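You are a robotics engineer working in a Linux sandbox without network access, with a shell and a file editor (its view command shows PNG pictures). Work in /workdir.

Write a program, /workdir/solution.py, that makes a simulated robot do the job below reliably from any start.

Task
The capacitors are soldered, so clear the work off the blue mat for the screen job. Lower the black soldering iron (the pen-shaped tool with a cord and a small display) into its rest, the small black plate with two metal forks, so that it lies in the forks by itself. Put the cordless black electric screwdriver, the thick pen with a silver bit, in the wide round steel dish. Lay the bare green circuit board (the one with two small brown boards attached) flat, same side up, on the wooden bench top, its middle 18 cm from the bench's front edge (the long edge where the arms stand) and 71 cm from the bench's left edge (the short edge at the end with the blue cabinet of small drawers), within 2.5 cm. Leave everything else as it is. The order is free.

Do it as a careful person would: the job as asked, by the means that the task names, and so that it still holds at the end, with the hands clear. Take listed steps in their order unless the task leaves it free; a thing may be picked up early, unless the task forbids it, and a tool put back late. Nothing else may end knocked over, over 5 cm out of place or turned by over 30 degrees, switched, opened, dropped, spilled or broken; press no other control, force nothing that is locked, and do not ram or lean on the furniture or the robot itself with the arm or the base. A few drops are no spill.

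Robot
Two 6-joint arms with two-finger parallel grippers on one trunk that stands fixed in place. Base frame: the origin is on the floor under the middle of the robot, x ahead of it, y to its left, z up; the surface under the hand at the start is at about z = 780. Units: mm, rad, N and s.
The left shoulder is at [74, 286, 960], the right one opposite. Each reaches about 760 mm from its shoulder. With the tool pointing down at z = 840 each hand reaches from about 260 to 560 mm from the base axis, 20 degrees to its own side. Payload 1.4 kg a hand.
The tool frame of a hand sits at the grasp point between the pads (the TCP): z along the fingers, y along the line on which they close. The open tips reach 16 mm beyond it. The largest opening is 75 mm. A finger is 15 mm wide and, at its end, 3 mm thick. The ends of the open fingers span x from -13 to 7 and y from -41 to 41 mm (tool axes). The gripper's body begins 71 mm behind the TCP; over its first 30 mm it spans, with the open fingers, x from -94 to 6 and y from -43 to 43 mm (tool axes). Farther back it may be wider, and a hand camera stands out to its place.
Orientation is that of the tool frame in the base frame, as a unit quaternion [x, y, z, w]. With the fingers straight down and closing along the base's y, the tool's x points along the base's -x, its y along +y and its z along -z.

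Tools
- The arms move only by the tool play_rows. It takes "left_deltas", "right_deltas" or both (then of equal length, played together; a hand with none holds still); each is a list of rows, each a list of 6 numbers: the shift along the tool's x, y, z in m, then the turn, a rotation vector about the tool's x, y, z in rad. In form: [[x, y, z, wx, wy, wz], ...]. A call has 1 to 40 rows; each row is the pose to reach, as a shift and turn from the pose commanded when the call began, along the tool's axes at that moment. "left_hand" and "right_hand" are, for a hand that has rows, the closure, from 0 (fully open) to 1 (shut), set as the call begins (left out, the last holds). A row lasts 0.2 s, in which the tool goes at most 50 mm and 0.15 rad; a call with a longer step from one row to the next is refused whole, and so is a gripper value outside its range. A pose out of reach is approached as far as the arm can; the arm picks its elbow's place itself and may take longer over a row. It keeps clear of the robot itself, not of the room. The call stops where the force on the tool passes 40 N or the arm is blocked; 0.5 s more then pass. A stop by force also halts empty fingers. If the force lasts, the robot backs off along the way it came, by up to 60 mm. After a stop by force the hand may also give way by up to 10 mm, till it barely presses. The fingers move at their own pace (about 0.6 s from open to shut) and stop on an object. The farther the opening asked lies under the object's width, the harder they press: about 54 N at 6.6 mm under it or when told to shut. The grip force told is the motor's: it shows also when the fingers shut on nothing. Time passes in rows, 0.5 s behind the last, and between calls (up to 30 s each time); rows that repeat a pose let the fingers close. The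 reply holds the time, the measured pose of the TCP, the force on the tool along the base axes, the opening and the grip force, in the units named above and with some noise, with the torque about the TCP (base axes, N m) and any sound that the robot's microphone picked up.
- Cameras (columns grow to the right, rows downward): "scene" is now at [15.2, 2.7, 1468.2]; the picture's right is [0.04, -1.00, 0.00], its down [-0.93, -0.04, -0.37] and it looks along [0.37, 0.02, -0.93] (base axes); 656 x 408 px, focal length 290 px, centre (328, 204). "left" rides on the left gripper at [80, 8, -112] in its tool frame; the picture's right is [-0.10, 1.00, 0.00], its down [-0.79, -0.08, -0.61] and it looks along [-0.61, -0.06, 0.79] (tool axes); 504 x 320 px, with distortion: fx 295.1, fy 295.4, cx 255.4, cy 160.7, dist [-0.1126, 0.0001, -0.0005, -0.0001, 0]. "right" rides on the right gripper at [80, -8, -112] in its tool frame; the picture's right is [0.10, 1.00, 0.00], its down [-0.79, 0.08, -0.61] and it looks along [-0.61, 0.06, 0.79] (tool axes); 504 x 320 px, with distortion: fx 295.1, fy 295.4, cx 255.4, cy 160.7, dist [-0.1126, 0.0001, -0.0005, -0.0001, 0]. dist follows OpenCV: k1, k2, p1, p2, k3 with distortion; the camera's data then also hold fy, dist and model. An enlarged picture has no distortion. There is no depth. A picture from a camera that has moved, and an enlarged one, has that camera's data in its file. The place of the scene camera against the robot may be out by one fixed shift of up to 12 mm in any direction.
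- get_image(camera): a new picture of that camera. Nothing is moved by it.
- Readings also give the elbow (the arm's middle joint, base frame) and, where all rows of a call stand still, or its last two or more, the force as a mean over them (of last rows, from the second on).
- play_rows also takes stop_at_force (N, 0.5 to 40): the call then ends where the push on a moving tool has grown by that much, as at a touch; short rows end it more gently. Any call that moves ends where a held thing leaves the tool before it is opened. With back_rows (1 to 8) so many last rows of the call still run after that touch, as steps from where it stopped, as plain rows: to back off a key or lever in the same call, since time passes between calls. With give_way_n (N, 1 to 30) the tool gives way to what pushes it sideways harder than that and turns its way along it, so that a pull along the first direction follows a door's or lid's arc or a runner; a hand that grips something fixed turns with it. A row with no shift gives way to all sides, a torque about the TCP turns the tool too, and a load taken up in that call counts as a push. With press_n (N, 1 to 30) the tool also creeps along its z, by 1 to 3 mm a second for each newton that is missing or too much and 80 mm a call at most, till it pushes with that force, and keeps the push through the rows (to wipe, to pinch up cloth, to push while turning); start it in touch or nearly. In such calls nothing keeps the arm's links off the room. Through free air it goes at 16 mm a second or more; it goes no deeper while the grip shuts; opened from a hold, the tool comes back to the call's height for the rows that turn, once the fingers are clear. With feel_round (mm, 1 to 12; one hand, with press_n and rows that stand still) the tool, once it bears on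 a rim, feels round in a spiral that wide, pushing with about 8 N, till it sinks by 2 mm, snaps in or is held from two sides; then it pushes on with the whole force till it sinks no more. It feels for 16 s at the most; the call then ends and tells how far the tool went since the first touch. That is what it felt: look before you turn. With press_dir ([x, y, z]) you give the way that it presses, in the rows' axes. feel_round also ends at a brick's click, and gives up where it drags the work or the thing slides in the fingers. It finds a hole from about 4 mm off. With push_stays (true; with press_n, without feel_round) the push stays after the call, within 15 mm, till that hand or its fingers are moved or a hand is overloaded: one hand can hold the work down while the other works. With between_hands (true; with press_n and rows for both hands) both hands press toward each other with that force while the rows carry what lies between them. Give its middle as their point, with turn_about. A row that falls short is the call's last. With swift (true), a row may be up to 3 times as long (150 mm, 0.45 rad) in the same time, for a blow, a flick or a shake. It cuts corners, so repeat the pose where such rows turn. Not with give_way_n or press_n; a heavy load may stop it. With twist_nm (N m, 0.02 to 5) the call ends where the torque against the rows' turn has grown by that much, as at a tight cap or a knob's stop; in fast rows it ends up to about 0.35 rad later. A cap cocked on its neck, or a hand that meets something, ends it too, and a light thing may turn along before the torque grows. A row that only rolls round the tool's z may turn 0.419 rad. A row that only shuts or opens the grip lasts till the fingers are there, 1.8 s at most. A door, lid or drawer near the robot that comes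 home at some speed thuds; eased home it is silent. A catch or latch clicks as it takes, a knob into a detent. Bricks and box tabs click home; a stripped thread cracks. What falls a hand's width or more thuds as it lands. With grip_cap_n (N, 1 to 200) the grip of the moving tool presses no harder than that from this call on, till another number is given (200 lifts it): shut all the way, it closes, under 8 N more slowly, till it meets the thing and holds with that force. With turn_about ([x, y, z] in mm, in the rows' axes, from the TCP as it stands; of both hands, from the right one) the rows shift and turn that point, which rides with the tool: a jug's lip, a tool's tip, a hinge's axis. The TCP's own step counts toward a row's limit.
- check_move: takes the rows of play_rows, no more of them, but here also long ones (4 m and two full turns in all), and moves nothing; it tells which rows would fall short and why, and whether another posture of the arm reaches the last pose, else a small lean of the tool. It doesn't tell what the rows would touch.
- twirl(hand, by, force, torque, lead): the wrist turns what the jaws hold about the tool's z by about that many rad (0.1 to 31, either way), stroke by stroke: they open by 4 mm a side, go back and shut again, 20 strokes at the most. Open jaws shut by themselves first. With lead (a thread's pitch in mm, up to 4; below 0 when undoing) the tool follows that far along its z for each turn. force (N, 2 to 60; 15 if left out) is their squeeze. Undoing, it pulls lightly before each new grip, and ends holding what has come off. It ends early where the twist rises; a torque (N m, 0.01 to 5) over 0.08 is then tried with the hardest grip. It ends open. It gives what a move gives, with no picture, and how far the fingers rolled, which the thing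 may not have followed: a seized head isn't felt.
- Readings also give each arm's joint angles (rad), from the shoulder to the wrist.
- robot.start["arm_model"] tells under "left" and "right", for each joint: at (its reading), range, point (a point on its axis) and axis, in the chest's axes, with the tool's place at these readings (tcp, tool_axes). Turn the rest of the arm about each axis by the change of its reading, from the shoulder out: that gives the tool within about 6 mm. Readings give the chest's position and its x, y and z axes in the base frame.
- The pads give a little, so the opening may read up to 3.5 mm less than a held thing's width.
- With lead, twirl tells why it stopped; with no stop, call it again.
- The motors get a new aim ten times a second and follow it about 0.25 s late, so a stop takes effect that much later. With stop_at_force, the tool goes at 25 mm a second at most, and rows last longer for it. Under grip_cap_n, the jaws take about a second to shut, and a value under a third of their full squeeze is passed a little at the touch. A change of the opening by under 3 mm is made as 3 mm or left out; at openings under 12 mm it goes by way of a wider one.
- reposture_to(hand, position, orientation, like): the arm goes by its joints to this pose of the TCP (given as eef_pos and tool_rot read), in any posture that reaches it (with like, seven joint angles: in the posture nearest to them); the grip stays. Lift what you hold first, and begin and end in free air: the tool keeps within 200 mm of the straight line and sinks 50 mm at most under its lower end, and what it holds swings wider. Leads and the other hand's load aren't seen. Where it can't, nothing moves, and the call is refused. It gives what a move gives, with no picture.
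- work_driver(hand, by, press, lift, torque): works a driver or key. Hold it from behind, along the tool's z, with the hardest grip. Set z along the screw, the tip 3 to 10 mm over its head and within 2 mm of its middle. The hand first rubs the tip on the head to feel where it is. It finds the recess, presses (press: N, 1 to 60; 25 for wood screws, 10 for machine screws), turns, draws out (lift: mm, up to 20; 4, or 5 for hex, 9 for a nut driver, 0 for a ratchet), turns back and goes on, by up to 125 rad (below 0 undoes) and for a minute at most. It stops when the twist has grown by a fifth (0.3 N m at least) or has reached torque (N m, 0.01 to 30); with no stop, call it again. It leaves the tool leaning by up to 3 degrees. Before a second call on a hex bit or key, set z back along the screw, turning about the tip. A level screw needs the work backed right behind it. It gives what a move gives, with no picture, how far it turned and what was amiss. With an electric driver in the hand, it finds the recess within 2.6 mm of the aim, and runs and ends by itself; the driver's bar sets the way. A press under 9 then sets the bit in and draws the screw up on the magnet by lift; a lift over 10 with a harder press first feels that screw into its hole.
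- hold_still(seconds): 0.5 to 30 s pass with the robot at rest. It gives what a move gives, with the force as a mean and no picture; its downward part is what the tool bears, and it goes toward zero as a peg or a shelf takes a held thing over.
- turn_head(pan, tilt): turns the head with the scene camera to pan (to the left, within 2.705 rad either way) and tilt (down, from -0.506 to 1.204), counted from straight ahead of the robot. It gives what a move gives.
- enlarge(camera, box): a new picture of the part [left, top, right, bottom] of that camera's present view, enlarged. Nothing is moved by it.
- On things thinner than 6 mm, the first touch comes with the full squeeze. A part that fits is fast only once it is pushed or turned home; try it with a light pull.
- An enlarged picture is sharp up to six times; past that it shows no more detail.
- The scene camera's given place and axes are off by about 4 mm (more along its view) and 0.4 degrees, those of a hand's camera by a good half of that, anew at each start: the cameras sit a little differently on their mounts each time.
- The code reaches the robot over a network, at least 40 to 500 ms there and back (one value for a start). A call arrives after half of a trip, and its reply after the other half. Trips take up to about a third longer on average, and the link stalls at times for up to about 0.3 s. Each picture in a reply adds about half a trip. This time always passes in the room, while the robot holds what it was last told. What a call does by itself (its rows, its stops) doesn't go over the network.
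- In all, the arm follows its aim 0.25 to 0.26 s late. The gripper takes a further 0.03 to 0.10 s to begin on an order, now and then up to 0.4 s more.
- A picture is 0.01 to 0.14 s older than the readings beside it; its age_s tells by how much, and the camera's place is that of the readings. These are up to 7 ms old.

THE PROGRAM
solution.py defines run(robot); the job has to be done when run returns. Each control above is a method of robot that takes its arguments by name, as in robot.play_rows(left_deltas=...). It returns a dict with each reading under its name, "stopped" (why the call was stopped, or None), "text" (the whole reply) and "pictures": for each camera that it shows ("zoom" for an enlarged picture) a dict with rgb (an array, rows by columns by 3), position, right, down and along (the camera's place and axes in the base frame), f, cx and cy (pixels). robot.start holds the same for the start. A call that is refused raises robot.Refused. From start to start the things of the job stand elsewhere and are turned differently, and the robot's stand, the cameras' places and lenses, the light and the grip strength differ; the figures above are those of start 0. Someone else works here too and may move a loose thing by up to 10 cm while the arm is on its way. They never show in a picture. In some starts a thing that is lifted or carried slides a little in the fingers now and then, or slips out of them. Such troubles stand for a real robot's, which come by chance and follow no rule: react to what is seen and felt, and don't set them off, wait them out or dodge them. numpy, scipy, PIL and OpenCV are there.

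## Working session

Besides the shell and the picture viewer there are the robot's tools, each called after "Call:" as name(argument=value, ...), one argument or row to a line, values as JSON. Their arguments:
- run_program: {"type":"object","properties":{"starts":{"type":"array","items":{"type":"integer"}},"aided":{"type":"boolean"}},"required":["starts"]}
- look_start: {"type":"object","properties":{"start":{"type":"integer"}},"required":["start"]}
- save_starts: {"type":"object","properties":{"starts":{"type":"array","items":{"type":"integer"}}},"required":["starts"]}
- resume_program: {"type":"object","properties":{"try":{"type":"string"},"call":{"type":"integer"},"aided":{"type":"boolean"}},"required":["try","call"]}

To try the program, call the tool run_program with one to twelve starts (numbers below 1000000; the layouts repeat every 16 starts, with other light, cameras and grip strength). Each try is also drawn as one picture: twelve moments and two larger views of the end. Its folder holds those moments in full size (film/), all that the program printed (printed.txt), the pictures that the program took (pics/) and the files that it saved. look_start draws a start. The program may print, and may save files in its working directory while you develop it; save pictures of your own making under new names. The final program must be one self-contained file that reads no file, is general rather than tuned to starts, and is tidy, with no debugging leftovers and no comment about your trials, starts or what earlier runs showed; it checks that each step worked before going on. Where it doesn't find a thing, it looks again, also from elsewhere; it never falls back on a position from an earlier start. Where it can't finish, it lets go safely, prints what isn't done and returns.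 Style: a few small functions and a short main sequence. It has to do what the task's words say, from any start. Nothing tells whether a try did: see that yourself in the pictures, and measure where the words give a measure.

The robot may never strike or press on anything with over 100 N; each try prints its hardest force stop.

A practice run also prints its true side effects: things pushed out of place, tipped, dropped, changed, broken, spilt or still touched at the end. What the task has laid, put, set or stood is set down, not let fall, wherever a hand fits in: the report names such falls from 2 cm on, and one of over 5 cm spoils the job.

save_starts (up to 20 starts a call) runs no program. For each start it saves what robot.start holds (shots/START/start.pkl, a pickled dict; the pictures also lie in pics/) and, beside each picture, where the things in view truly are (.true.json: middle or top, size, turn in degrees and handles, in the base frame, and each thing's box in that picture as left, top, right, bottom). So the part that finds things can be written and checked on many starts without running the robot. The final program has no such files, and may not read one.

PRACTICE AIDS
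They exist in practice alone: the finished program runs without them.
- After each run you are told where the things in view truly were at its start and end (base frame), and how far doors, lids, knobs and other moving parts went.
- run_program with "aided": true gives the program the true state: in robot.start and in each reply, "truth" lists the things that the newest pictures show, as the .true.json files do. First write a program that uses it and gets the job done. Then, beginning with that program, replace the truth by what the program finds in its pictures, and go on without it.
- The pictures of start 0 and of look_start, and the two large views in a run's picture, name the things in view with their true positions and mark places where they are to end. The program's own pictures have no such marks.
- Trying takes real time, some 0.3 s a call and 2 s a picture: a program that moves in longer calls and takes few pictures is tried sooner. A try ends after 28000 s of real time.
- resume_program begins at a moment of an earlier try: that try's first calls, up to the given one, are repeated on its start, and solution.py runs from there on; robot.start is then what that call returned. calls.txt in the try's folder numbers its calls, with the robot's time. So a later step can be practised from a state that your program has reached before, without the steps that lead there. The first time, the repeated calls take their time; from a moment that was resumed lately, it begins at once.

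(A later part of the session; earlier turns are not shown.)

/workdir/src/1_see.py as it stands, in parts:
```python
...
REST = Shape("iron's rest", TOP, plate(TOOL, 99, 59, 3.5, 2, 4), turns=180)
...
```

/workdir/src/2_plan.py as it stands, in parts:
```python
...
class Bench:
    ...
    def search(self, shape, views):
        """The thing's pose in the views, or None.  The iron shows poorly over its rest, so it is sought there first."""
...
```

```bash
cd /workdir; cat src/4_job.py; cat dev/hook.py; cat dev/build.sh
```

```text
# ---------------------------------------------------------------- where the things go

FORK_TOP = TOP + 44
RADIUS = {DISH: 75.0, REST: 60.0}
ROLLED = 30.0                                # from this angle on, the screwdriver counts as rolled over
BOARD_CORNERS = [(47, -42), (47, 44), (-34, 44), (-80, 8), (-104, -48), (47, -42)]      # with the brown boards


def clearance(bench, points, holders=(DISH, REST)):
    """How far outside the dish and the rest the nearest of the points lies, seen from above."""
    gaps = [norm(np.atleast_2d(points)[:, :2] - bench.find(holder)[:2, 3], axis=1).min() - RADIUS[holder]
            for holder in holders if bench.find(holder) is not None]
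    return min(gaps, default=np.inf)


def board_rim(frame):
    return place(frame, np.array(edge(GREEN, *[(x, y, 0) for x, y in BOARD_CORNERS], spacing=8))[:, :3])


def board_goals(bench, frame):
    """Poses at the board's place that keep it off other things, the least turned first."""
    if bench.spot is None:
        bench.measure_spot()
    points = place(pose((*bench.spot, TOP)), grid((-150, 150), (-150, 150), 1.0, 0.0))
    free = is_wood(from_above(bench.views, points, 1.0)[0]).astype(np.uint8)
    covered = board_rim(frame @ np.diag([1.15, 1.15, 1, 1]))[:, :2] - bench.spot + 150
    cv2.fillConvexPoly(free, covered[:, ::-1].astype(np.int32), 1)
    room = cv2.distanceTransform(cv2.morphologyEx(free, cv2.MORPH_CLOSE, np.ones((7, 7))), cv2.DIST_L2, 3)
    goals = []
    for turn, shift in itertools.product(range(-180, 180, 15), [(0, 0), (8, 0), (-8, 0), (0, 8), (0, -8)]):
        goal = pose((*(bench.spot + shift), BOARD.height - 2), yaw_of(frame) + turn)
        cells = (board_rim(goal)[:, :2] - bench.spot + 150).astype(int)
        gap = min(room[cells[:, 0], cells[:, 1]].min(), clearance(bench, board_rim(goal)), 15)
        if gap > 2:
            goals.append((abs(turn) / 30 + norm(shift) / 2 - gap, goal))
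    return [goal for _, goal in sorted(goals, key=lambda entry: entry[0])]


def iron_goals(bench, frame):
    """The pose with the handle on both forks, the cord staying on its side and the tip clear of the dish."""
    rest = bench.find(REST)
    rest = rest @ pose(yaw=0 if rest[:3, 0] @ frame[:3, 0] > 0 else 180)
    goals = [rest @ pose((along, 0, IN_FORKS)) for along in (-26, -23, -20, -17)]
    return [max(goals, key=lambda goal: min(clearance(bench, place(goal, (-107, 0, 0)), [DISH]), 10))]


def leaning_in(dish, yaw):
    """The screwdriver is longer than the dish is wide: its rear end lies on the bottom and its front on the rim."""
    return pose(dish[:3, 3], yaw) @ pose((58, 0, 17.5), pitch=15) @ pose((-91.5, 0, 0))


def screwdriver_goals(bench, frame):
    """Poses in the dish whose overhanging bit is clear of the rest and the iron, the least turned first."""
    goals = [leaning_in(bench.find(DISH), yaw_of(frame) + turn) for turn in sorted(range(-180, 180, 15), key=abs)]
    return [goal for goal in goals if clearance(bench, place(goal, (-109, 0, 0)), [REST]) > 10]


# ---------------------------------------------------------------- whether they are there

def board_is_placed(bench):
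    frame = bench.find(BOARD)
    return frame is not None and bench.spot is not None and norm(frame[:2, 3] - bench.spot) < 14


def iron_is_placed(bench):
    frame, rest = bench.find(IRON), bench.find(REST)
    if frame is None or rest is None:
        return False
    forks = place(inverse(frame) @ rest, [(-36, 0, IN_FORKS), (36, 0, IN_FORKS)])
    LOG('iron placed?', forks.ravel())
    return np.abs(forks[:, 1:]).max() < 7 and -35 < forks[:, 0].min() < 12


def in_dish(bench):
    """The screwdriver's pose, if it lies in the dish, else None."""
    dish = bench.find(DISH)
    if dish is None:
        return None
    shifts = [pose((along, aside, 0)) for along in (-14, -7, 0, 7) for aside in range(-24, 25, 4)]
    guesses = [leaning_in(dish, yaw) @ shift for yaw in range(0, 360, 3) for shift in shifts]
    frame, share = best_fit(SCREWDRIVER, bluest(guesses, bench.views), bench.views, reach=7)
    LOG('screwdriver placed?', frame[:3, 3], yaw_of(frame), np.degrees(np.arcsin(frame[2, 0])), share)
    return frame if share > 0.38 and clearance(bench, place(frame, (86, 0, 0)), [DISH]) < 0 else None


def screwdriver_is_placed(bench):
    return in_dish(bench) is not None


def screwdriver_is_unrolled(bench):
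    frame = in_dish(bench)
    return frame is None or abs(roll_of(frame, bench.views)) < ROLLED


# ---------------------------------------------------------------- picking and placing

TRIES = 12


class Job:
    """One piece of work on a thing.

    The fingertips go to the first of the `spots` in the thing's frame that has not proved `blocked`,
    open to `opening` and close across `width`.
    """

    def __init__(self, title, work, is_done, shape, spots, width, opening, goals=None, holder=None):
        self.title, self.work, self.is_done, self.shape = title, work, is_done, shape
        self.width, self.opening, self.goals, self.holder = width, opening, goals, holder
        self.spots, self.round = spots, shape is not BOARD
        self.tries, self.blocked, self.under_way = 0, 0, False

    def hold(self, turn, pitch, roll):
        """The hand's pose in the thing's frame."""
        spot = self.spots[self.blocked % len(self.spots)]
        fingertip = pose(spot, turn + (0 if self.round else 90)) @ pose((-5, 0, 0))
        return fingertip @ pointing(0, pitch, roll) @ inverse(pose(FINGERTIP))

    def is_held(self, arm):
        return self.width - 5 < arm.gap < self.width + 4

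    def is_due(self, bench):
        """A thing that was taken but not set down is taken again, even if it has fallen onto its place."""
        return self.tries < TRIES and (self.under_way or not self.is_done(bench))


def look_for(arms, bench, shape):
    """The thing's pose from the survey or, failing that, from the hands' cameras over the bench."""
    for x, arm in itertools.product((430, 300), arms):
        if bench.find(shape) is None:
            arm.go(pose((x, 120 * arm.sign, TOP + 200)) @ pointing(-25 * arm.sign, 25))
            arm.grip(FULL_OPENING)
            bench.found[shape] = bench.search(shape, [arm.look_at(bench.plan)])
            arm.park()
    require(bench.find(shape) is not None, f"the {shape.name} was not found")
    return bench.find(shape)


def backed(hand, by):
    """The hand drawn back so that its camera has in view what the fingers would grip."""
    return hand @ pose((0.25 * max(by - 25, 0), 0, -by))


def lifted(hand, by):
    """The hand raised, and drawn in a little so that the arm does not stretch farther."""
    return shifted(hand, (*(-0.25 * by * unit(hand[:2, 3])), by))


def can_work(arm, bench, hand, margin):
    """Whether the arm reaches the pose and the air above it, with its camera clear of the things on the bench."""
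    camera = (hand @ arm.mount)[:3, 3]
    if camera[2] < TOP + 52 or np.hypot(max(clearance(bench, camera), 0), max(camera[2] - FORK_TOP, 0)) < 30:
        return False
    if not all(map(arm.reaches, (hand, lifted(hand, 60), backed(hand, 70)), (margin, margin / 2, 0))):
        return False
    return arm.passes([lifted(hand, 60), shifted(hand, (-10, 0, -12)), backed(hand, 25), lifted(backed(hand, 25), 45)])


def choose_grip(arms, bench, job, frame):
    """The arm and the most upright grip with which the thing can be both taken and put down, and where it goes."""
    goals = job.goals(bench, frame)
    require(goals, "its place is not free")
    rolls = (0, 8, -8, 16, -16, 24, -24) if job.round else (0,)
    grips = sorted(itertools.product((0, 180), range(4, 47, 3), rolls),
                   key=lambda grip: abs(grip[1] - 10) + 2 * abs(grip[2]) + 30 * (job.round and not grip[0]))
    for margin, (turn, pitch, roll), arm in itertools.product((0.36, 0.16), grips, arms):
        if can_work(arm, bench, frame @ job.hold(turn, pitch, roll), margin):
            for goal in goals:
                if can_work(arm, bench, goal @ job.hold(turn, pitch, 0), margin):
                    LOG('choose', arm.side, margin, turn, pitch, roll, goal[:3, 3], yaw_of(goal))
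                    return arm, (turn, pitch, roll), goal
    job.blocked += 1
    raise Trouble("no hand reaches it")


def refit(job, frame, view):
    """The thing's pose as the hand's camera sees it; a rod keeps its height and its place along its axis."""
    frame, share = fit(job.shape, frame, [view], LEVEL * [0.02 if job.round else 1, 1, 1, 1, 1, 1], 7)
    LOG('refit', frame[:3, 3], yaw_of(frame), np.degrees(np.arcsin(frame[2, 0])), share); SHOW(view, job.shape, frame)
    require(share > job.shape.enough - 0.1, "it is not where it was seen")
    return frame


def sight(arm, bench, job, frame, grip):
    """Brings the hand over the thing and gives its pose; a rod's height comes from both cameras."""
    arm.go(backed(frame @ job.hold(*grip), 85))
    arm.grip(job.opening)
    view = arm.look_at(bench.plan)
    if job.round:
        heights = job.shape.height + np.array(list(itertools.product((0, 18, 36), repeat=2)))
        guesses = [propped(frame, bench.views[0].camera, ends) for ends in heights]
        frame, _ = strongest(fit(job.shape, guess, [view], RAISED, helpers=bench.views) for guess in guesses)
    return refit(job, frame, view)


def take(arm, bench, job, frame, grip):
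    """Closes the fingers on the thing after a last look from just above it; gives its pose in the tool frame."""
    for by in (55, 38, 27):
        arm.step(backed(frame @ job.hold(*grip), by))
    hand = refit(job, frame, arm.look_at(bench.plan)) @ job.hold(*grip)
    arm.move(backed(hand, 22))
    left = arm.creep(hand)
    LOG('down', left); SHOW(arm.look())
    if left > 4.5:
        job.blocked += 1
        raise Trouble("the fingers met something on their way down")
    arm.step(arm.pose)
    arm.grip(0)
    require(job.is_held(arm), "it is not between the fingers")
    return shifted(inverse(job.hold(*grip[:2], 0)), place(inverse(arm.pose), hand[:3, 3]) * [1, 0, 1])


def way_over(bench, job, start, goal):
    """The thing's poses on the way to above its goal, no higher than the things in between call for."""
    rims = [board_rim(twisted(start, part * twist_to(start, goal))) for part in np.linspace(0, 1, 9)]
    height = TOP + 38 if not job.round and clearance(bench, np.vstack(rims)) > 12 else FORK_TOP + 27
    return [lifted(start, 18), lifted(start, max(height - start[2, 3], 22)), pose((*goal[:2, 3], height), yaw_of(goal))]


def check_over_goal(arm, bench, job, held):
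    """Makes sure that the dish or rest is still below; gives the thing's pose in the tool frame as it is now."""
    view = arm.look_at(bench.plan)
    slack = np.array([1, 0.01, 1, 0.01, 1, 0.01] if job.round else [0.01, 1, 1, 1, 0.01, 0.01])
    frame, share = fit(job.shape, arm.pose @ held, [view], slack)
    LOG('in hand', twist_to(np.eye(4), inverse(arm.pose @ held) @ frame) * [1, 1, 1, 57, 57, 57], share); SHOW(view, job.shape, frame)
    if share > 0.6:
        held = inverse(arm.pose) @ frame
    if job.holder:
        view.hide(place(arm.pose @ held, list(itertools.product((-60, 100), (-8, 8), (-4, 4)))))
        surveyed = bench.find(job.holder)
        holder, share = fit(job.holder, surveyed, [view], LEVEL / 4)
        LOG('holder', twist_to(bench.find(job.holder), holder) * [1, 1, 1, 57, 57, 57], share); SHOW(view, job.holder, holder)
        require(share > 0.33 and norm(holder[:3, 3] - surveyed[:3, 3]) < 8, f"the {job.holder.name} has been moved")
    return held


def deliver(arm, bench, job, held, goal):
    """Lowers the held thing onto its goal or, if that cannot be done, back onto where it came from."""
    source, passed = arm.pose, []
    try:
        for stop in way_over(bench, job, source @ held, goal):
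            passed.append(stop @ inverse(held))
            arm.step(passed[-1])
            require(job.is_held(arm), "it has slipped out of the fingers")
        hand = goal @ inverse(check_over_goal(arm, bench, job, held))
        arm.move(shifted(hand, (0, 0, 22)))
        left = arm.creep(shifted(hand, (0, 0, -12)))
        LOG('put down: height', left - 12); SHOW(arm.look(), job.shape, arm.pose @ held)
        require(job.is_held(arm), "it has slipped out of the fingers")
        require(3 < left < 24, "it did not come to rest at the height of its place")
    except Trouble:
        for stop in reversed(passed):
            if job.is_held(arm):
                with contextlib.suppress(Trouble):
                    arm.step(stop)
        if job.is_held(arm):
            arm.creep(lifted(source, -30))
        raise


def withdraw(arm, job):
    """Lets go, draws the fingers out and parks the hand."""
    with contextlib.suppress(Trouble):
        arm.step(arm.pose)
    arm.grip(job.opening)
    hand = arm.pose
    for stop in (backed(hand, 7), backed(hand, 25), lifted(backed(hand, 25), 50)):
        with contextlib.suppress(Trouble):
            arm.step(stop)
    SHOW(arm.look())
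    with contextlib.suppress(Trouble):
        arm.park()


def transfer(arms, bench, job):
    if job.holder:
        look_for(arms, bench, job.holder)
    frame = look_for(arms, bench, job.shape)
    arm, grip, _ = choose_grip(arms, bench, job, frame)
    try:
        frame = sight(arm, bench, job, frame, grip)
        _, grip, goal = choose_grip([arm], bench, job, frame)
        held = take(arm, bench, job, frame, grip)
        job.blocked, job.under_way = 0, True
        deliver(arm, bench, job, held, goal)
        job.under_way = False
    finally:
        withdraw(arm, job)


def choose_stroke(arms, bench, job, frame, turn):
    """The arm, its grip, and the first and last roll of the longest stroke toward a turn about the rod's axis."""
    for most, pitch, middle, arm in itertools.product((70, 50, 30), (4, -5, 13, 22), (0, 12, -12), arms):
        rolls = middle + np.clip(turn, -most, most) * np.array([-0.5, 0.5])
        if all(can_work(arm, bench, frame @ pose(roll=roll) @ job.hold(180, pitch, 0), 0.16) for roll in rolls):
            LOG('stroke', arm.side, pitch, rolls)
            return arm, (180, pitch, 0), rolls
    raise Trouble("no hand reaches it")


def roll_back(arms, bench, job):
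    """Turns the screwdriver toward the right way up, where it lies in the dish."""
    frame = in_dish(bench)
    arm, grip, (first, last) = choose_stroke(arms, bench, job, frame, -roll_of(frame, bench.views))
    try:
        held = take(arm, bench, job, sight(arm, bench, job, frame, grip) @ pose(roll=first), grip)
        axis = arm.pose @ held
        for part in (0.5, 1):
            arm.step(axis @ pose(roll=part * (last - first)) @ inverse(held))
        arm.creep(shifted(arm.pose, (0, 0, -10)))
        SHOW(arm.look())
    finally:
        withdraw(arm, job)


# ---------------------------------------------------------------- the main sequence

def list_jobs():
    return [Job("lay the circuit board on the bench", transfer, board_is_placed,
                BOARD, [(-17.4, y, 1) for y in (3, 12, -6)], 22, 37, board_goals),
            Job("lower the soldering iron into its rest", transfer, iron_is_placed,
                IRON, [(x, 0, -8.5) for x in (14, 27, 6)], 15, 28, iron_goals, REST),
            Job("put the screwdriver in the dish", transfer, screwdriver_is_placed,
                SCREWDRIVER, [(x, 0, -6.5) for x in (16, 50, -36)], 16, 26, screwdriver_goals, DISH),
            Job("leave the screwdriver the right way up", roll_back, screwdriver_is_unrolled,
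                SCREWDRIVER, [(x, 0, -9) for x in (20, 28)], 16, 32)]


def prepare(robot):
    """Moves the arms out of the scene camera's view, surveys the bench and calibrates both hands."""
    arms, bench = [Arm(robot, "right"), Arm(robot, "left")], Bench(robot)
    first = [(arm.view(robot.start["pictures"][arm.side]), arm.joints) for arm in arms]
    for arm in arms:
        with contextlib.suppress(Trouble):
            arm.park()
        arm.find_fingers()
    bench.survey()
    for arm, (view, joints) in zip(arms, first):
        arm.locate(bench.plan, view, joints)
    return arms, bench


def attempt(arms, bench, job):
    """Goes at the job once, then surveys the bench to see what has come of it."""
    job.tries += 1
    try:
        job.work(arms, bench, job)
    except Trouble as why:
        LOG('TROUBLE', why)
        print(f"Could not {job.title} yet: {why}.")
    bench.survey()


def run(robot):
    arms, bench = prepare(robot)
    jobs = list_jobs()
    while job := next((job for job in jobs if job.is_due(bench)), None):
        LOG('JOB', job.title)
        attempt(arms, bench, job)
    for job in jobs:
        if not job.is_done(bench):
            print(f"Not done: {job.title}.")


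# ======== dev hooks
import time as _time, traceback as _tb
np.set_printoptions(precision=1, suppress=True, linewidth=220)
_log = None
_shown = [0]
_calls = [0]


def LOG(*a):
    if _log is None:
        return
    _log.write('%3d ' % _calls[0] + ' '.join('%.2f' % x if isinstance(x, (float, np.floating)) else str(x) for x in a) + '\n')
    _log.flush()


def SHOW(view, *items):
    if _log is None:
        return
    k = 1.5
    im = cv2.resize(view.rgb.clip(0, 255).astype(np.uint8)[:, :, ::-1], None, fx=k, fy=k, interpolation=cv2.INTER_CUBIC)
    hid = cv2.resize(view.hidden, None, fx=k, fy=k, interpolation=cv2.INTER_NEAREST)
    cv2.drawContours(im, cv2.findContours(hid, cv2.RETR_LIST, cv2.CHAIN_APPROX_SIMPLE)[0], -1, (255, 0, 255), 1)
    for shape, frame in zip(items[::2], items[1::2]):
        for p in (view.pixels(shape.outline(frame, view)) + 0.5) * k - 0.5:
            if abs(p).max() < 1e4:
                cv2.circle(im, (int(round(p[0])), int(round(p[1]))), 1, (0, 0, 255), -1)
    cv2.imwrite('show_%02d_c%03d.jpg' % (_shown[0], _calls[0]), im)
    np.savez('view_%02d_c%03d.npz' % (_shown[0], _calls[0]), rgb=view.rgb.clip(0, 255).astype(np.uint8), hidden=np.packbits(view.hidden), camera=view.camera, focal=view.focal,
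             centre=view.centre, bend=view.bend, frames=np.array(items[1::2]), names=np.array([s.name for s in items[::2]]))
    _shown[0] += 1


class _Spy:
    def __init__(s, robot):
        s._r, s.start, s.Refused = robot, robot.start, robot.Refused
        s._raw = open('raw.txt', 'w')
        s._seen = {}

    def __getattr__(s, name):
        def call(**kw):
            r = getattr(s._r, name)(**kw)
            _calls[0] += 1
            if name in ('get_image', 'enlarge') and r.get('truth'):
                t = r['truth']
                t = t['things'] if isinstance(t, dict) else t
                now = {x['name']: (x.get('centre'), x.get('yaw'), x.get('tilt')) for x in t if x['name'] in ('soldering iron', 'electric screwdriver', 'green circuit board', 'steel parts dish', 'soldering iron rest', 'wire nippers')}
                new = {k: v for k, v in now.items() if s._seen.get(k) != v}
                s._seen.update(new)
                if new:
                    LOG('  TRUTH', new)
            if name == 'play_rows':
                side = 'left' if 'left_deltas' in kw else 'right'
                s._raw.write(repr((_calls[0], side, kw[side + '_deltas'][-1], r[side + '_eef_pos'], r[side + '_tool_rot'], r[side + '_joint angles'],
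                                   r[side + '_wrist_force'], r[side + '_finger_gap'], r[side + '_grip_force'], r['stopped'], r['time_s'])) + '\n')
                s._raw.flush()
                if r['stopped'] or 'sound' in r['text'] or 'short' in r['text']:
                    LOG('!! TEXT', ' | '.join(l for l in r['text'].split('\n') if not l.startswith(('left_', 'right_', 'chest', 'head', 'time'))))
            return r
        return call


_run = run


def run(robot):
    global _log
    _log = open('log.txt', 'w')
    t = _time.time()
    try:
        _run(_Spy(robot))
    except Exception:
        LOG(_tb.format_exc())
        raise
    LOG('real time', _time.time() - t, 'cpu', _time.process_time())
#!/bin/bash
# dev build: sources + hooks -> solution.py
cd /workdir && cat src/*.py dev/hook.py > solution.py && python3 -c "import solution" && rm -rf __pycache__
```

```bash
cd /workdir; grep -v "step \|match\|check" runs/025_start54/log.txt | cut -c1-260 | head -90; ls runs/025_start54; cat runs/025_start54/printed.txt | head -40
```

```text
  3   TRUTH {'soldering iron': ([569.0, -100.0, 797.0], -89.0, 10), 'electric screwdriver': ([602.0, -124.0, 790.0], -135.0, 0), 'steel parts dish': ([305.0, -57.0, 801.0], -98.0, 0), 'green circuit board': ([610.0, 37.0, 789.0], -55.0, 0), 'soldering iron res
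  3 fingers right [-1.1  1.6  2.3] 1.00
  6 fingers left [ 3.  -0.2  0.4] 1.00
 12 mat [684.8  -7.9 788.9] [ 0.4 -0. ] 0.84
 12   locate right [  9.6 -22.3   0.9  -4.6   5.    2.8]
 12   locate left [ 8.5 -7.1  2.   0.5  1.4 -1.7]
 12 FORCED [(-36, 0, -6.5), (16, 0, -6.5), (50, 0, -6.5)]
 12 find circuit board [616.5  25.8 787. ] -55.46 0.95
 12 JOB lay the circuit board on the bench
 12    edge 400 400
 15    edge 111 216
 15 spot [408.9 130.5] [ 226.2 -400.   230.3  398. ] [478.  841.  758.  837.8]
 15 find steel dish [312.5 -67.6 780. ] 0.73 1.00
 15 find iron's rest [ 466.8 -231.1  780. ] 89.70 0.89
 17 choose right 0.36 0 40 0 [408.9 130.5 785. ] -55.46
 20   grip 37 -> 36.90
 21   locate right [ 3.7 -1.1  1.9 -0.4  1.4  0.2]
 21 refit [616.2  24.  787. ] -55.64 -0.00 0.85
 23 choose right 0.36 0 37 0 [408.9 130.5 785. ] -55.64
 27 refit [619.1  25.3 787. ] -55.76 0.00 0.85
 36 down 1.11
 37   TRUTH {'green circuit board': ([610.0, 37.0, 789.0], -56.0, 0)}
 39   grip 0 -> 21.90
 43   TRUTH {'green circuit board': ([397.0, 141.0, 814.0], -55.0, 2)}
 43   locate right [-2.  14.8 -5.  -0.2 -0.1  0.3]
 43 in hand [-0.   0.9  2.3 -0.5 -0.   0. ] 0.84
 51 put down: height -2.02
 52   TRUTH {'green circuit board': ([403.0, 133.0, 787.0], -55.0, 1)}
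 54   grip 37 -> 37.10
 58   TRUTH {'green circuit board': ([403.0, 134.0, 787.0], -55.0, 0)}
 66 find circuit board [410. 123. 787.] -55.49 0.96
 66 find iron's rest [ 466.8 -231.2  780. ] 89.69 0.94
 66 seated? [ 469.3 -240.7  812. ] 90.13 0.05
 66 find soldering iron [ 582.5 -112.5  789. ] -83.62 0.87
 66 iron placed? [ 140.8 -132.4   23.    69.3 -124.    23. ]
 66 JOB lower the soldering iron into its rest
 66 find steel dish [312.5 -67.6 780. ] -0.75 1.00
 68 choose right 0.36 180 10 -8 [ 466.9 -205.2  812. ] -90.31
 71   grip 28 -> 27.00
 72   TRUTH {'wire nippers': ([632.0, -155.0, 786.0], -90.0, 2)}
 72   locate right [ -0.6 -10.4   7.2  -0.6  -0.2  -0.8]
 72 refit [ 575.5 -111.1  797.4] -89.20 7.28 0.76
 74 choose right 0.36 180 10 -8 [ 466.9 -205.2  812. ] -90.31
 78   locate right [-0.2 -0.5  0.7 -0.1  0.2 -0.1]
 78 refit [ 575.9 -111.2  797.4] -89.12 7.28 0.73
 84 down -0.32
 87   grip 0 -> 13.90
 91   TRUTH {'soldering iron': ([463.0, -194.0, 847.0], -90.0, 1)}
 91   locate right [ 2.5 -2.3 -1.5 -0.4 -0.7  0.7]
 91 in hand [ 0.9  0.  -1.3  0.  -1.  -0. ] 0.78
 91 holder [-1.7 -1.9  0.  -0.   0.  -0.5] 1.00
 99 put down: height -2.85
100   TRUTH {'soldering iron': ([461.0, -191.0, 812.0], -90.0, 1)}
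102   grip 28 -> 16.00
106   TRUTH {'soldering iron': ([445.0, -191.0, 873.0], -88.0, 1), 'soldering iron rest': ([445.0, -220.0, 863.0], -90.0, 1)}
110   TRUTH {'soldering iron': ([380.0, -318.0, 817.0], -154.0, 29), 'soldering iron rest': ([403.0, -305.0, 802.0], -154.0, 0)}
114 find circuit board [410. 123. 787.] -55.51 0.98
114 find iron's rest [ 409.6 -316.2  780. ] 26.18 0.72
114 seated? [ 394.2 -325.   812. ] 25.93 0.06
114 find soldering iron [ 401.7 -343.   789. ] -165.34 0.74
114 iron placed? [ 20.8 -16.7  23.  -49.7 -31.1  23. ]
114 JOB lower the soldering iron into its rest
114 find steel dish [312.5 -67.6 780. ] -0.33 1.00
116 choose right 0.36 180 10 0 [ 432.9 -304.7  812. ] -153.82
119   grip 28 -> 27.90
120   locate right [ 6.3  7.9 -4.2  0.7 -0.5  0.1]
120 refit [ 389.7 -332.5  809.9] -160.51 -7.49 0.26
122   grip 28 -> 27.90
128 TROUBLE it is not where it was seen
134 find circuit board [410. 123. 787.] -55.52 0.98
134 find iron's rest [ 409.6 -316.2  780. ] 26.16 0.72
134 seated? [ 394.3 -325.2  812. ] 26.20 0.05
134 find soldering iron [ 401.7 -342.9  789. ] -165.21 0.67
134 iron placed? [ 20.8 -16.7  23.  -49.8 -30.9  23. ]
134 JOB lower the soldering iron into its rest
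134 find steel dish [312.5 -67.6 780. ] 0.19 1.00
136 choose right 0.36 180 10 0 [ 432.9 -304.7  812. ] -153.84
139   grip 28 -> 27.90
140   locate right [ 1.   0.5 -0.4  0.1 -0.  -0.1]
140 refit [ 389.8 -332.5  809.6] -160.50 -7.32 0.24
142   grip 28 -> 27.90
148 TROUBLE it is not where it was seen
154 find circuit board [410. 123. 787.] -55.50 0.98
154 find iron's rest [ 409.6 -316.2  780. ] 26.15 0.72
154 seated? [ 394.1 -324.9  812. ] 25.71 0.05
154 find soldering iron [ 401.7 -343.   789. ] -165.40 0.74
154 iron placed? [ 20.8 -16.8  23.  -49.7 -31.2  23. ]
154 JOB lower the soldering iron into its rest
154 find steel dish [312.5 -67.6 780. ] -1.69 1.00
156 choose right 0.36 180 10 0 [ 432.9 -304.7  812. ] -153.85
calls.txt
film
film.png
log.txt
pics
printed.txt
raw.txt
show_00_c021.jpg
show_01_c027.jpg
show_02_c037.jpg
show_03_c043.jpg
show_04_c052.jpg
show_05_c058.jpg
show_06_c072.jpg
show_07_c078.jpg
show_08_c085.jpg
show_09_c091.jpg
show_10_c091.jpg
show_11_c100.jpg
show_12_c106.jpg
show_13_c120.jpg
show_14_c126.jpg
show_15_c140.jpg
show_16_c146.jpg
show_17_c160.jpg
show_18_c166.jpg
show_19_c175.jpg
show_20_c181.jpg
show_21_c181.jpg
show_22_c196.jpg
show_23_c210.jpg
show_24_c216.jpg
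show_25_c230.jpg
show_26_c236.jpg
show_27_c250.jpg
show_28_c256.jpg
show_29_c270.jpg
show_30_c276.jpg
show_31_c290.jpg
show_32_c296.jpg
show_33_c310.jpg
show_34_c316.jpg
show_35_c330.jpg
show_36_c336.jpg
show_37_c350.jpg
show_38_c356.jpg
show_39_c370.jpg
show_40_c376.jpg
show_41_c384.jpg
show_42_c390.jpg
show_43_c390.jpg
show_44_c398.jpg
show_45_c404.jpg
solution.py
view_00_c021.npz
view_01_c027.npz
view_02_c037.npz
view_03_c043.npz
view_04_c052.npz
view_05_c058.npz
view_06_c072.npz
view_07_c078.npz
view_08_c085.npz
view_09_c091.npz
view_10_c091.npz
view_11_c100.npz
view_12_c106.npz
view_13_c120.npz
view_14_c126.npz
view_15_c140.npz
view_16_c146.npz
view_17_c160.npz
view_18_c166.npz
view_19_c175.npz
view_20_c181.npz
view_21_c181.npz
view_22_c196.npz
view_23_c210.npz
view_24_c216.npz
view_25_c230.npz
view_26_c236.npz
view_27_c250.npz
view_28_c256.npz
view_29_c270.npz
view_30_c276.npz
view_31_c290.npz
view_32_c296.npz
view_33_c310.npz
view_34_c316.npz
view_35_c330.npz
view_36_c336.npz
view_37_c350.npz
view_38_c356.npz
view_39_c370.npz
view_40_c376.npz
view_41_c384.npz
view_42_c390.npz
view_43_c390.npz
view_44_c398.npz
view_45_c404.npz
Could not lower the soldering iron into its rest yet: it is not where it was seen.
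Could not lower the soldering iron into its rest yet: it is not where it was seen.
Could not lower the soldering iron into its rest yet: the iron's rest has been moved.
Could not lower the soldering iron into its rest yet: it is not where it was seen.
Could not lower the soldering iron into its rest yet: it is not where it was seen.
Could not lower the soldering iron into its rest yet: it is not where it was seen.
Could not lower the soldering iron into its rest yet: it is not where it was seen.
Could not lower the soldering iron into its rest yet: it is not where it was seen.
Could not lower the soldering iron into its rest yet: it is not where it was seen.
Could not lower the soldering iron into its rest yet: it is not where it was seen.
Could not lower the soldering iron into its rest yet: it is not where it was seen.
Not done: lower the soldering iron into its rest.
```

```bash
cd /workdir; cat dev/pics.py; cat dev/hook_spot.py; python3 dev/sum.py runs/025_start48 runs/025_start50 runs/025_start53 runs/025_start56 runs/025_start59
```

```text
import sys,cv2,glob,numpy as np
r=sys.argv[1]; ims=[]
for n in sys.argv[2:]:
    f=glob.glob(r+'/pics/%03d_*.png'%int(n))[0]; im=cv2.imread(f); im=cv2.resize(im,(640,400),interpolation=cv2.INTER_CUBIC)
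    cv2.putText(im,f.split('/')[-1],(4,18),0,.6,(0,0,255),2); ims.append(im)
while len(ims)%2: ims.append(ims[0]*0)
cv2.imwrite('/workdir/v/a.png',np.vstack([np.hstack(ims[i:i+2]) for i in range(0,len(ims),2)]))


_list_jobs = list_jobs


def list_jobs():
    jobs = _list_jobs()
    k = _forced[0]
    jobs[2].spots = jobs[2].spots[k:] + jobs[2].spots[:k]
    LOG('FORCED', jobs[2].spots)
    return jobs


_forced = [1]
_run2 = run


def run(robot):
    _forced[0] = FORCE(robot)
    _run2(robot)


def FORCE(robot):
    return 1 + int(abs(robot.start['right_eef_pos'][1] * 10 + robot.start['left_eef_pos'][0] * 10)) % 2
025_start48 
  [lay] 17 R0.36/0/34/0>-55 fit.83 0/31/0 fit.83 dn1.2 TROUBLE(slip) 
  [lay] 55 R0.36/0/31/0>-54 fit.87 0/28/0 fit.84 dn1.1 hand[-0,1,-0,-0,0,0].86 put-1.05 
  [lower] 105 R0.36/180/10/0>-89 fit.86 180/10/0 fit.89 dn-1.0 hand[-0,-0,0,0,0,-0].52 holder.00 put-1.37 
  [put] 152 R0.36/180/10/0>-134 fit.65 180/10/0 fit.40 dn9.3 TROUBLE(the fingers met something on their way down) 
  [put] 185 R0.36/180/19/0>-134 fit.57 180/22/0 nomatch0.37 fit.61 dn0.1 hand[-0,0,1,0,2,0].68 holder.00 put-3.07 roll0/10.04 roll0/10.04
025_start50 
  [lay] 17 L0.36/0/25/0>-55 fit.90 0/25/0 fit.94 dn-1.1 hand[-0,1,-2,-0,0,0].92 put-0.21 
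  [lower] 66 R0.36/180/10/-8>-90 fit.78 180/16/-8 fit.72 dn0.9 hand[1,0,-2,0,-1,-0].62 holder.81 put0.99 
  [put] 112 R0.36/180/31/0>-134 fit.58 180/28/0 nomatch0.35 fit.71 dn1.2 hand[-0,0,0,0,1,0].65 holder.00 put-2.56 roll0/12.64 roll0/12.64
025_start53 
  [lay] 17 L0.36/0/16/0>-55 fit.90 0/16/0 fit.94 dn0.2 hand[-0,0,-1,0,0,-0].98 put-0.55 
  [lower] 66 R0.36/180/16/-8>-89 fit.90 180/37/0 fit.92 dn-3.4 hand[0,0,-1,0,-0,-0].43 holder.00 put0.24 
  [put] 115 R0.36/180/31/-8>-134 fit.91 180/31/-8 fit.74 dn0.8 TROUBLE(slip) 
  [put] 154 R0.36/180/31/0>-133 fit.57 180/31/0 fit.66 dn0.2 hand[-0,0,0,0,0,-0].63 holder.93 put-1.52 roll0/9.74 roll0/9.74
025_start56 
  [lay] 17 L0.36/0/16/0>-55 fit.90 0/13/0 fit.94 dn0.8 hand[-0,0,-1,-0,0,-0].93 put-0.75 
  [lower] 64 R0.36/180/16/-8>-89 fit.89 180/37/0 fit.91 dn-1.1 hand[0,-0,-0,-0,0,-0].64 holder.62 put-4.62 
  [put] x x x x 118 R0.36/180/13/0>-104 fit.57 x x x x 128 R0.36/180/13/0>-105 fit.55 dn7.5 TROUBLE(the fingers met something on their way down) 
  [put] x x 158 R0.36/180/31/0>-119 fit.56 x x 167 R0.36/180/31/-8>-120 fit.73 dn0.9 hand[0,-0,-0,-0,0,0].39 holder.86 put-5.23 roll0/11.95 roll0/11.95
025_start59 
  [lay] 17 L0.36/0/19/0>-54 fit.90 0/19/0 fit.95 dn1.1 hand[-0,-0,-0,0,-0,-0].98 put-0.36 
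  [lower] 64 R0.36/180/19/-8>-89 fit.89 180/37/0 fit.89 dn-2.0 hand[0,0,-1,0,-1,-0].43 holder.85 put1.27 
  [put] x x 114 R0.36/180/16/0>-119 fit.61 x x 122 R0.36/180/16/0>-119 fit.52 dn7.8 TROUBLE(the fingers met something on their way down) 
  [put] 149 R0.36/180/31/-8>-134 fit.84 180/31/-8 nomatch0.37 fit.68 dn1.9 hand[-0,-0,0,0,1,0].70 holder.00 put-1.68 roll-5/10.38 roll-5/10.38
```

```bash
cd /workdir; sed -n '/^ 91 holder/,/^114 find circ/p' runs/025_start54/log.txt | cut -c1-220; awk -F'[(,]' '$2>=97 && $2<=109' runs/025_start54/raw.txt | cut -c1-400; sed -n 98,110p runs/025_start54/calls.txt | cut -c1-250
```

```text
 91 holder [-1.7 -1.9  0.  -0.   0.  -0.5] 1.00
 92     step [ 466.8 -219.7  844.3] miss [-1.6 -0.4 -1.4 -0.2  0.1 -0.2] gap 13.90 
 93     step [ 465.5 -220.   837.9] miss [ 0.1 -0.1 -0.7 -0.1  0.2  0.2] gap 13.90 
 94     step [ 465.8 -219.9  832.2] miss [-1.4 -0.  -1.  -0.2  0.3  0.1] gap 13.90 
 95     step [ 466.1 -219.8  826.3] miss [-0.7 -0.3 -0.7 -0.2  0.1  0. ] gap 13.90 
 96     step [ 466.3 -219.8  820.6] miss [-1.1  1.5  1.5  0.4  0.2  0. ] gap 13.90 
 97     step [ 466.5 -219.7  817.1] miss [-1.1  0.5  4.5  0.1  0.1 -0. ] gap 13.90 
 98     step [ 466.5 -219.7  816.7] miss [-1.3  1.1  3.5 -0.1  0.1 -0.2] gap 13.90 
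 99     step [ 466.6 -219.7  815.2] miss [-1.4  0.8  4.2  0.1  0.1 -0.2] gap 13.90 
 99 put down: height -2.85
100   TRUTH {'soldering iron': ([461.0, -191.0, 812.0], -90.0, 1)}
101     step [ 466.2 -217.9  819.1] miss [-0.7  0.5  2.6 -0.   0.1  0.1] gap 13.90 
102   grip 28 -> 16.00
103     step [ 465.5 -218.9  828.8] miss [-1.5 -0.1 -4.8  0.1  0.5  0. ] gap 16.00 
104     step [ 465.5 -222.3  846.4] miss [-4.1 -0.6 -5.9  0.   0.9  0.2] gap 16.00 
105     step [ 454.2 -217.   896.4] miss [-4.  -0.6 -9.9 -0.2  1.2  0.2] gap 16.00 
106   TRUTH {'soldering iron': ([445.0, -191.0, 873.0], -88.0, 1), 'soldering iron rest': ([445.0, -220.0, 863.0], -90.0, 1)}
107     step [ 350. -320. 1000.] miss [-0.2 -0.2  0.4  0.  -0.2 -0.1] gap 27.90 
108     step [ 150. -500. 1000.] miss [-0.6  0.1  2.7 -0.5 -0.   0.2] gap 27.90 
110   TRUTH {'soldering iron': ([380.0, -318.0, 817.0], -154.0, 29), 'soldering iron rest': ([403.0, -305.0, 802.0], -154.0, 0)}
114 find circuit board [410. 123. 787.] -55.51 0.98
(97, 'right', [0.0034694445528618617, -0.0007179126837237501, 0.002624462544598595, 0.003657433247513363, 0.009062250444248172, 0.002887319864790153], [460.9, -198.0, 825.8], [-0.686, 0.714, 0.059, 0.127], [0.258, 0.562, 0.0, 1.716, 0.696, 1.344, -1.253], [-0.9, -0.1, 3.8], 13.9, 29.0, None, 148.8)
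(98, 'right', [-0.00014890658071186073, -0.0002434171461030209, 0.0050905307593635644, 6.827742855878145e-05, -0.0005211836058258833, -0.00758663009794478], [460.7, -197.3, 824.3], [-0.685, 0.715, 0.058, 0.126], [0.26, 0.565, 0.0, 1.716, 0.693, 1.346, -1.25], [-2.7, -0.5, 5.1], 13.9, 28.0, None, 149.9)
(99, 'right', [0.0012509354715626096, -0.0006054980726115551, 0.004728535464015953, -0.0003482422907172306, -0.005684446180696168, -0.004209686495647555], [460.7, -197.6, 823.6], [-0.685, 0.715, 0.059, 0.127], [0.258, 0.567, 0.0, 1.717, 0.691, 1.346, -1.251], [-5.2, -0.3, 8.9], 13.9, 28.1, None, 151.1)
(101, 'right', [-0.00753393788587578, -0.0015820779771348506, -0.01635919177384691, 0.013675346517744094, -0.003556215869100214, 0.007680554426706629], [460.9, -196.0, 825.9], [-0.686, 0.714, 0.059, 0.127], [0.262, 0.562, 0.0, 1.714, 0.696, 1.346, -1.25], [3.3, 0.3, 0.9], 13.9, 28.0, None, 152.6)
(102, 'right', [0.0, 0.0, 0.0, 0.0, 0.0, 0.0], [460.9, -196.2, 826.1], [-0.686, 0.714, 0.058, 0.127], [0.262, 0.562, 0.0, 1.714, 0.696, 1.346, -1.25], [1.0, 0.4, 1.2], 16.0, 0.0, None, 158.5)
(103, 'right', [-0.0026011006417628463, -0.0037815198130610036, -0.015295331719913837, 0.013467546624429887, -0.002210645485160209, -0.006691997662929551], [459.5, -197.8, 827.9], [-0.686, 0.714, 0.061, 0.124], [0.258, 0.559, 0.0, 1.71, 0.71, 1.344, -1.255], [1.5, 0.6, -4.1], 16.0, 0.1, None, 159.9)
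(104, 'right', [-0.0018343247999028551, -0.0033768293813308363, -0.021454406500146104, 0.010827575536573791, 0.0009762364322363961, -0.0023558801853367536], [456.9, -202.0, 844.1], [-0.687, 0.714, 0.063, 0.121], [0.25, 0.527, 0.0, 1.688, 0.775, 1.342, -1.265], [-0.9, 0.6, -6.3], 16.0, 0.1, None, 161.5)
(105, 'right', [-0.018040573938128343, 0.009399831834482699, -0.04338843723379449, -0.010840475635990075, 0.004120917250892757, 0.005779535666590441], [445.0, -196.5, 889.2], [-0.687, 0.714, 0.064, 0.118], [0.271, 0.438, 0.0, 1.634, 0.92, 1.346, -1.244], [0.5, 0.1, -5.6], 16.0, 0.0, None, 163.2)
(107, 'right', [0.08448905670006157, 0.08139542202534497, -0.130606489155377, 0.20483454418439304, 0.15586928463391087, 1.5601873641036814], [351.8, -305.0, 996.2], [0.024, 0.998, 0.018, 0.063], [-0.04, 0.127, 0.0, 1.611, 1.278, 1.532, 0.01], [-0.1, 0.5, -1.4], 27.9, 0.1, None, 168.7)
(108, 'right', [0.18895779516601033, -0.21294990563091215, -0.029394665192364236, 0.1268495118838508, 0.03547992273909596, -0.017462950238337875], [150.9, -509.2, 996.5], [0.022, 0.997, -0.046, 0.049], [-1.025, -0.201, 0.0, 1.932, 1.279, 1.539, -0.977], [2.0, -1.1, 1.3], 27.9, 0.0, None, 172.5)
98 149.9 s play_rows
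99 151.1 s play_rows
100 151.2 s get_image
101 152.6 s play_rows
102 158.5 s play_rows
103 159.9 s play_rows
104 161.5 s play_rows
105 163.2 s play_rows
106 163.3 s get_image
107 168.7 s play_rows
108 172.5 s play_rows
109 173.5 s turn_head
110 173.6 s get_image
```

```bash
cd /workdir; python3 - <<'E'
import cv2,numpy as np
r='runs/025_start54/'
ims=[cv2.imread(r+f) for f in ('show_08_c085.jpg','show_10_c091.jpg','show_11_c100.jpg','show_12_c106.jpg')]
cv2.imwrite('v/a.png',np.vstack([np.hstack(ims[:2]),np.hstack(ims[2:])]))
E
```

```text
(no output)
```

View /workdir/v/a.png

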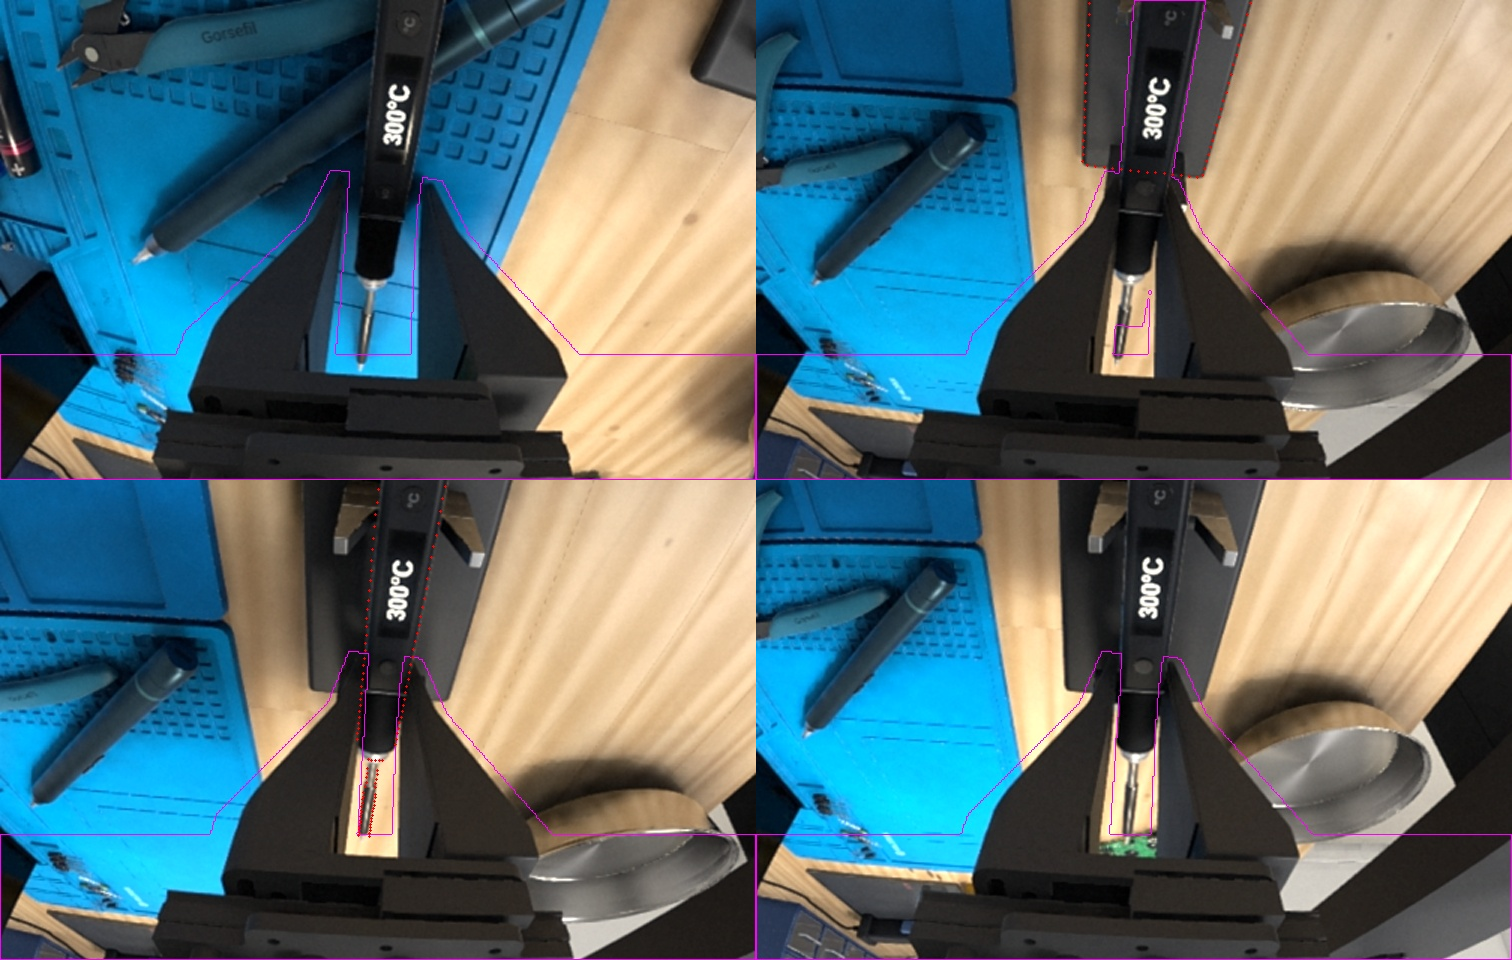

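```bash
cd /workdir; python3 - <<'E'
import glob,re
for f in sorted(glob.glob('runs/*/log.txt')):
    L=open(f).read().split('\n')
    job=None;ch=None;rest=None;last=None
    for i,l in enumerate(L):
        if ' JOB ' in l: job=l.split('JOB ')[1][:12]
        if ' choose ' in l: ch=l.split('choose ')[1][:24]
        m=re.search(r"grip (\d+(\.\d+)?) -> ([\d.]+)",l)
        if m and float(m.group(1))>0 and float(m.group(1))-float(m.group(3))>1.6: print(f[5:-8],job,ch,l)
        m=re.search(r"'soldering iron rest': \(\[([\d.-]+), ([\d.-]+), ([\d.-]+)\], ([\d.-]+)",l)
        if m:
            now=tuple(map(float,m.groups()))
            if rest and job and job.startswith('lower') and max(abs(a-b) for a,b in zip(now,rest))>=2: print('   REST',f[5:-8],ch,l[:4],rest,now)
            rest=now
E
```

```text
025_start54 lower the so right 0.36 180 10 -8 [ 4 102   grip 28 -> 16.00
   REST 025_start54 right 0.36 180 10 -8 [ 4 106  (460.0, -220.0, 802.0, -90.0) (445.0, -220.0, 863.0, -90.0)
   REST 025_start54 right 0.36 180 10 -8 [ 4 110  (445.0, -220.0, 863.0, -90.0) (403.0, -305.0, 802.0, -154.0)
   REST 025_start54 right 0.36 180 10 0 [ 43 175  (403.0, -305.0, 802.0, -154.0) (412.0, -304.0, 802.0, -153.0)
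   REST 025_start54 right 0.36 180 10 0 [ 43 181  (412.0, -304.0, 802.0, -153.0) (416.0, -306.0, 802.0, -156.0)
```

```bash
cd /workdir; python3 - <<'E'
import glob,re
for f in sorted(glob.glob('runs/*/log.txt')):
    L=open(f).read().split('\n')
    job=None;seen={}
    for i,l in enumerate(L):
        if ' JOB ' in l: job=l.split('JOB ')[1][:12]
        for name in ('steel parts dish','soldering iron rest','wire nippers'):
            m=re.search(r"'%s': \(\[([\d.-]+), ([\d.-]+), ([\d.-]+)\], ([\d.-]+)"%name,l)
            if m:
                now=tuple(map(float,m.groups())); was=seen.get(name)
                if was and (max(abs(a-b) for a,b in zip(now[:3],was[:3]))>=5 or abs(now[3]-was[3])>6): print(f[5:-8],name,job,l[:4],was,now)
                seen[name]=now
E
cat runs/017_start1011/printed.txt; ls runs/017_start1011
```

```text
024_start1013 steel parts dish put the scre 249  (314.0, 65.0, 801.0, 175.0) (309.0, 64.0, 801.0, 168.0)
025_start54 soldering iron rest lower the so 106  (460.0, -220.0, 802.0, -90.0) (445.0, -220.0, 863.0, -90.0)
025_start54 soldering iron rest lower the so 110  (445.0, -220.0, 863.0, -90.0) (403.0, -305.0, 802.0, -154.0)
025_start54 soldering iron rest lower the so 175  (403.0, -305.0, 802.0, -154.0) (412.0, -304.0, 802.0, -153.0)
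Could not lay the circuit board on the bench yet: the move was stopped (stopped in row 4 (left hand): the held thing left the tool; the commanded pose is now the measured one).
Could not put the screwdriver in the dish yet: the move was stopped (stopped in row 8 (right hand): the held thing left the tool; the commanded pose is now the measured one).
Could not lower the soldering iron into its rest yet: it did not come to rest at the height of its place.
Could not lower the soldering iron into its rest yet: it did not come to rest at the height of its place.
Could not lower the soldering iron into its rest yet: it did not come to rest at the height of its place.
Could not lower the soldering iron into its rest yet: the move was stopped (stopped in row 5 (right hand): the held thing left the tool; the commanded pose is now the measured one).
Could not lower the soldering iron into its rest yet: it did not come to rest at the height of its place.
Could not lower the soldering iron into its rest yet: the iron's rest was not found.
Could not lower the soldering iron into its rest yet: the iron's rest was not found.
Could not put the screwdriver in the dish yet: no hand reaches it.
Could not put the screwdriver in the dish yet: no hand reaches it.
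Could not put the screwdriver in the dish yet: no hand reaches it.
Could not put the screwdriver in the dish yet: no hand reaches it.
Could not put the screwdriver in the dish yet: no hand reaches it.
Could not put the screwdriver in the dish yet: no hand reaches it.
Could not put the screwdriver in the dish yet: no hand reaches it.
Could not put the screwdriver in the dish yet: no hand reaches it.
Not done: lower the soldering iron into its rest.
Not done: put the screwdriver in the dish.
calls.txt
film
film.png
pics
printed.txt
solution.py
```

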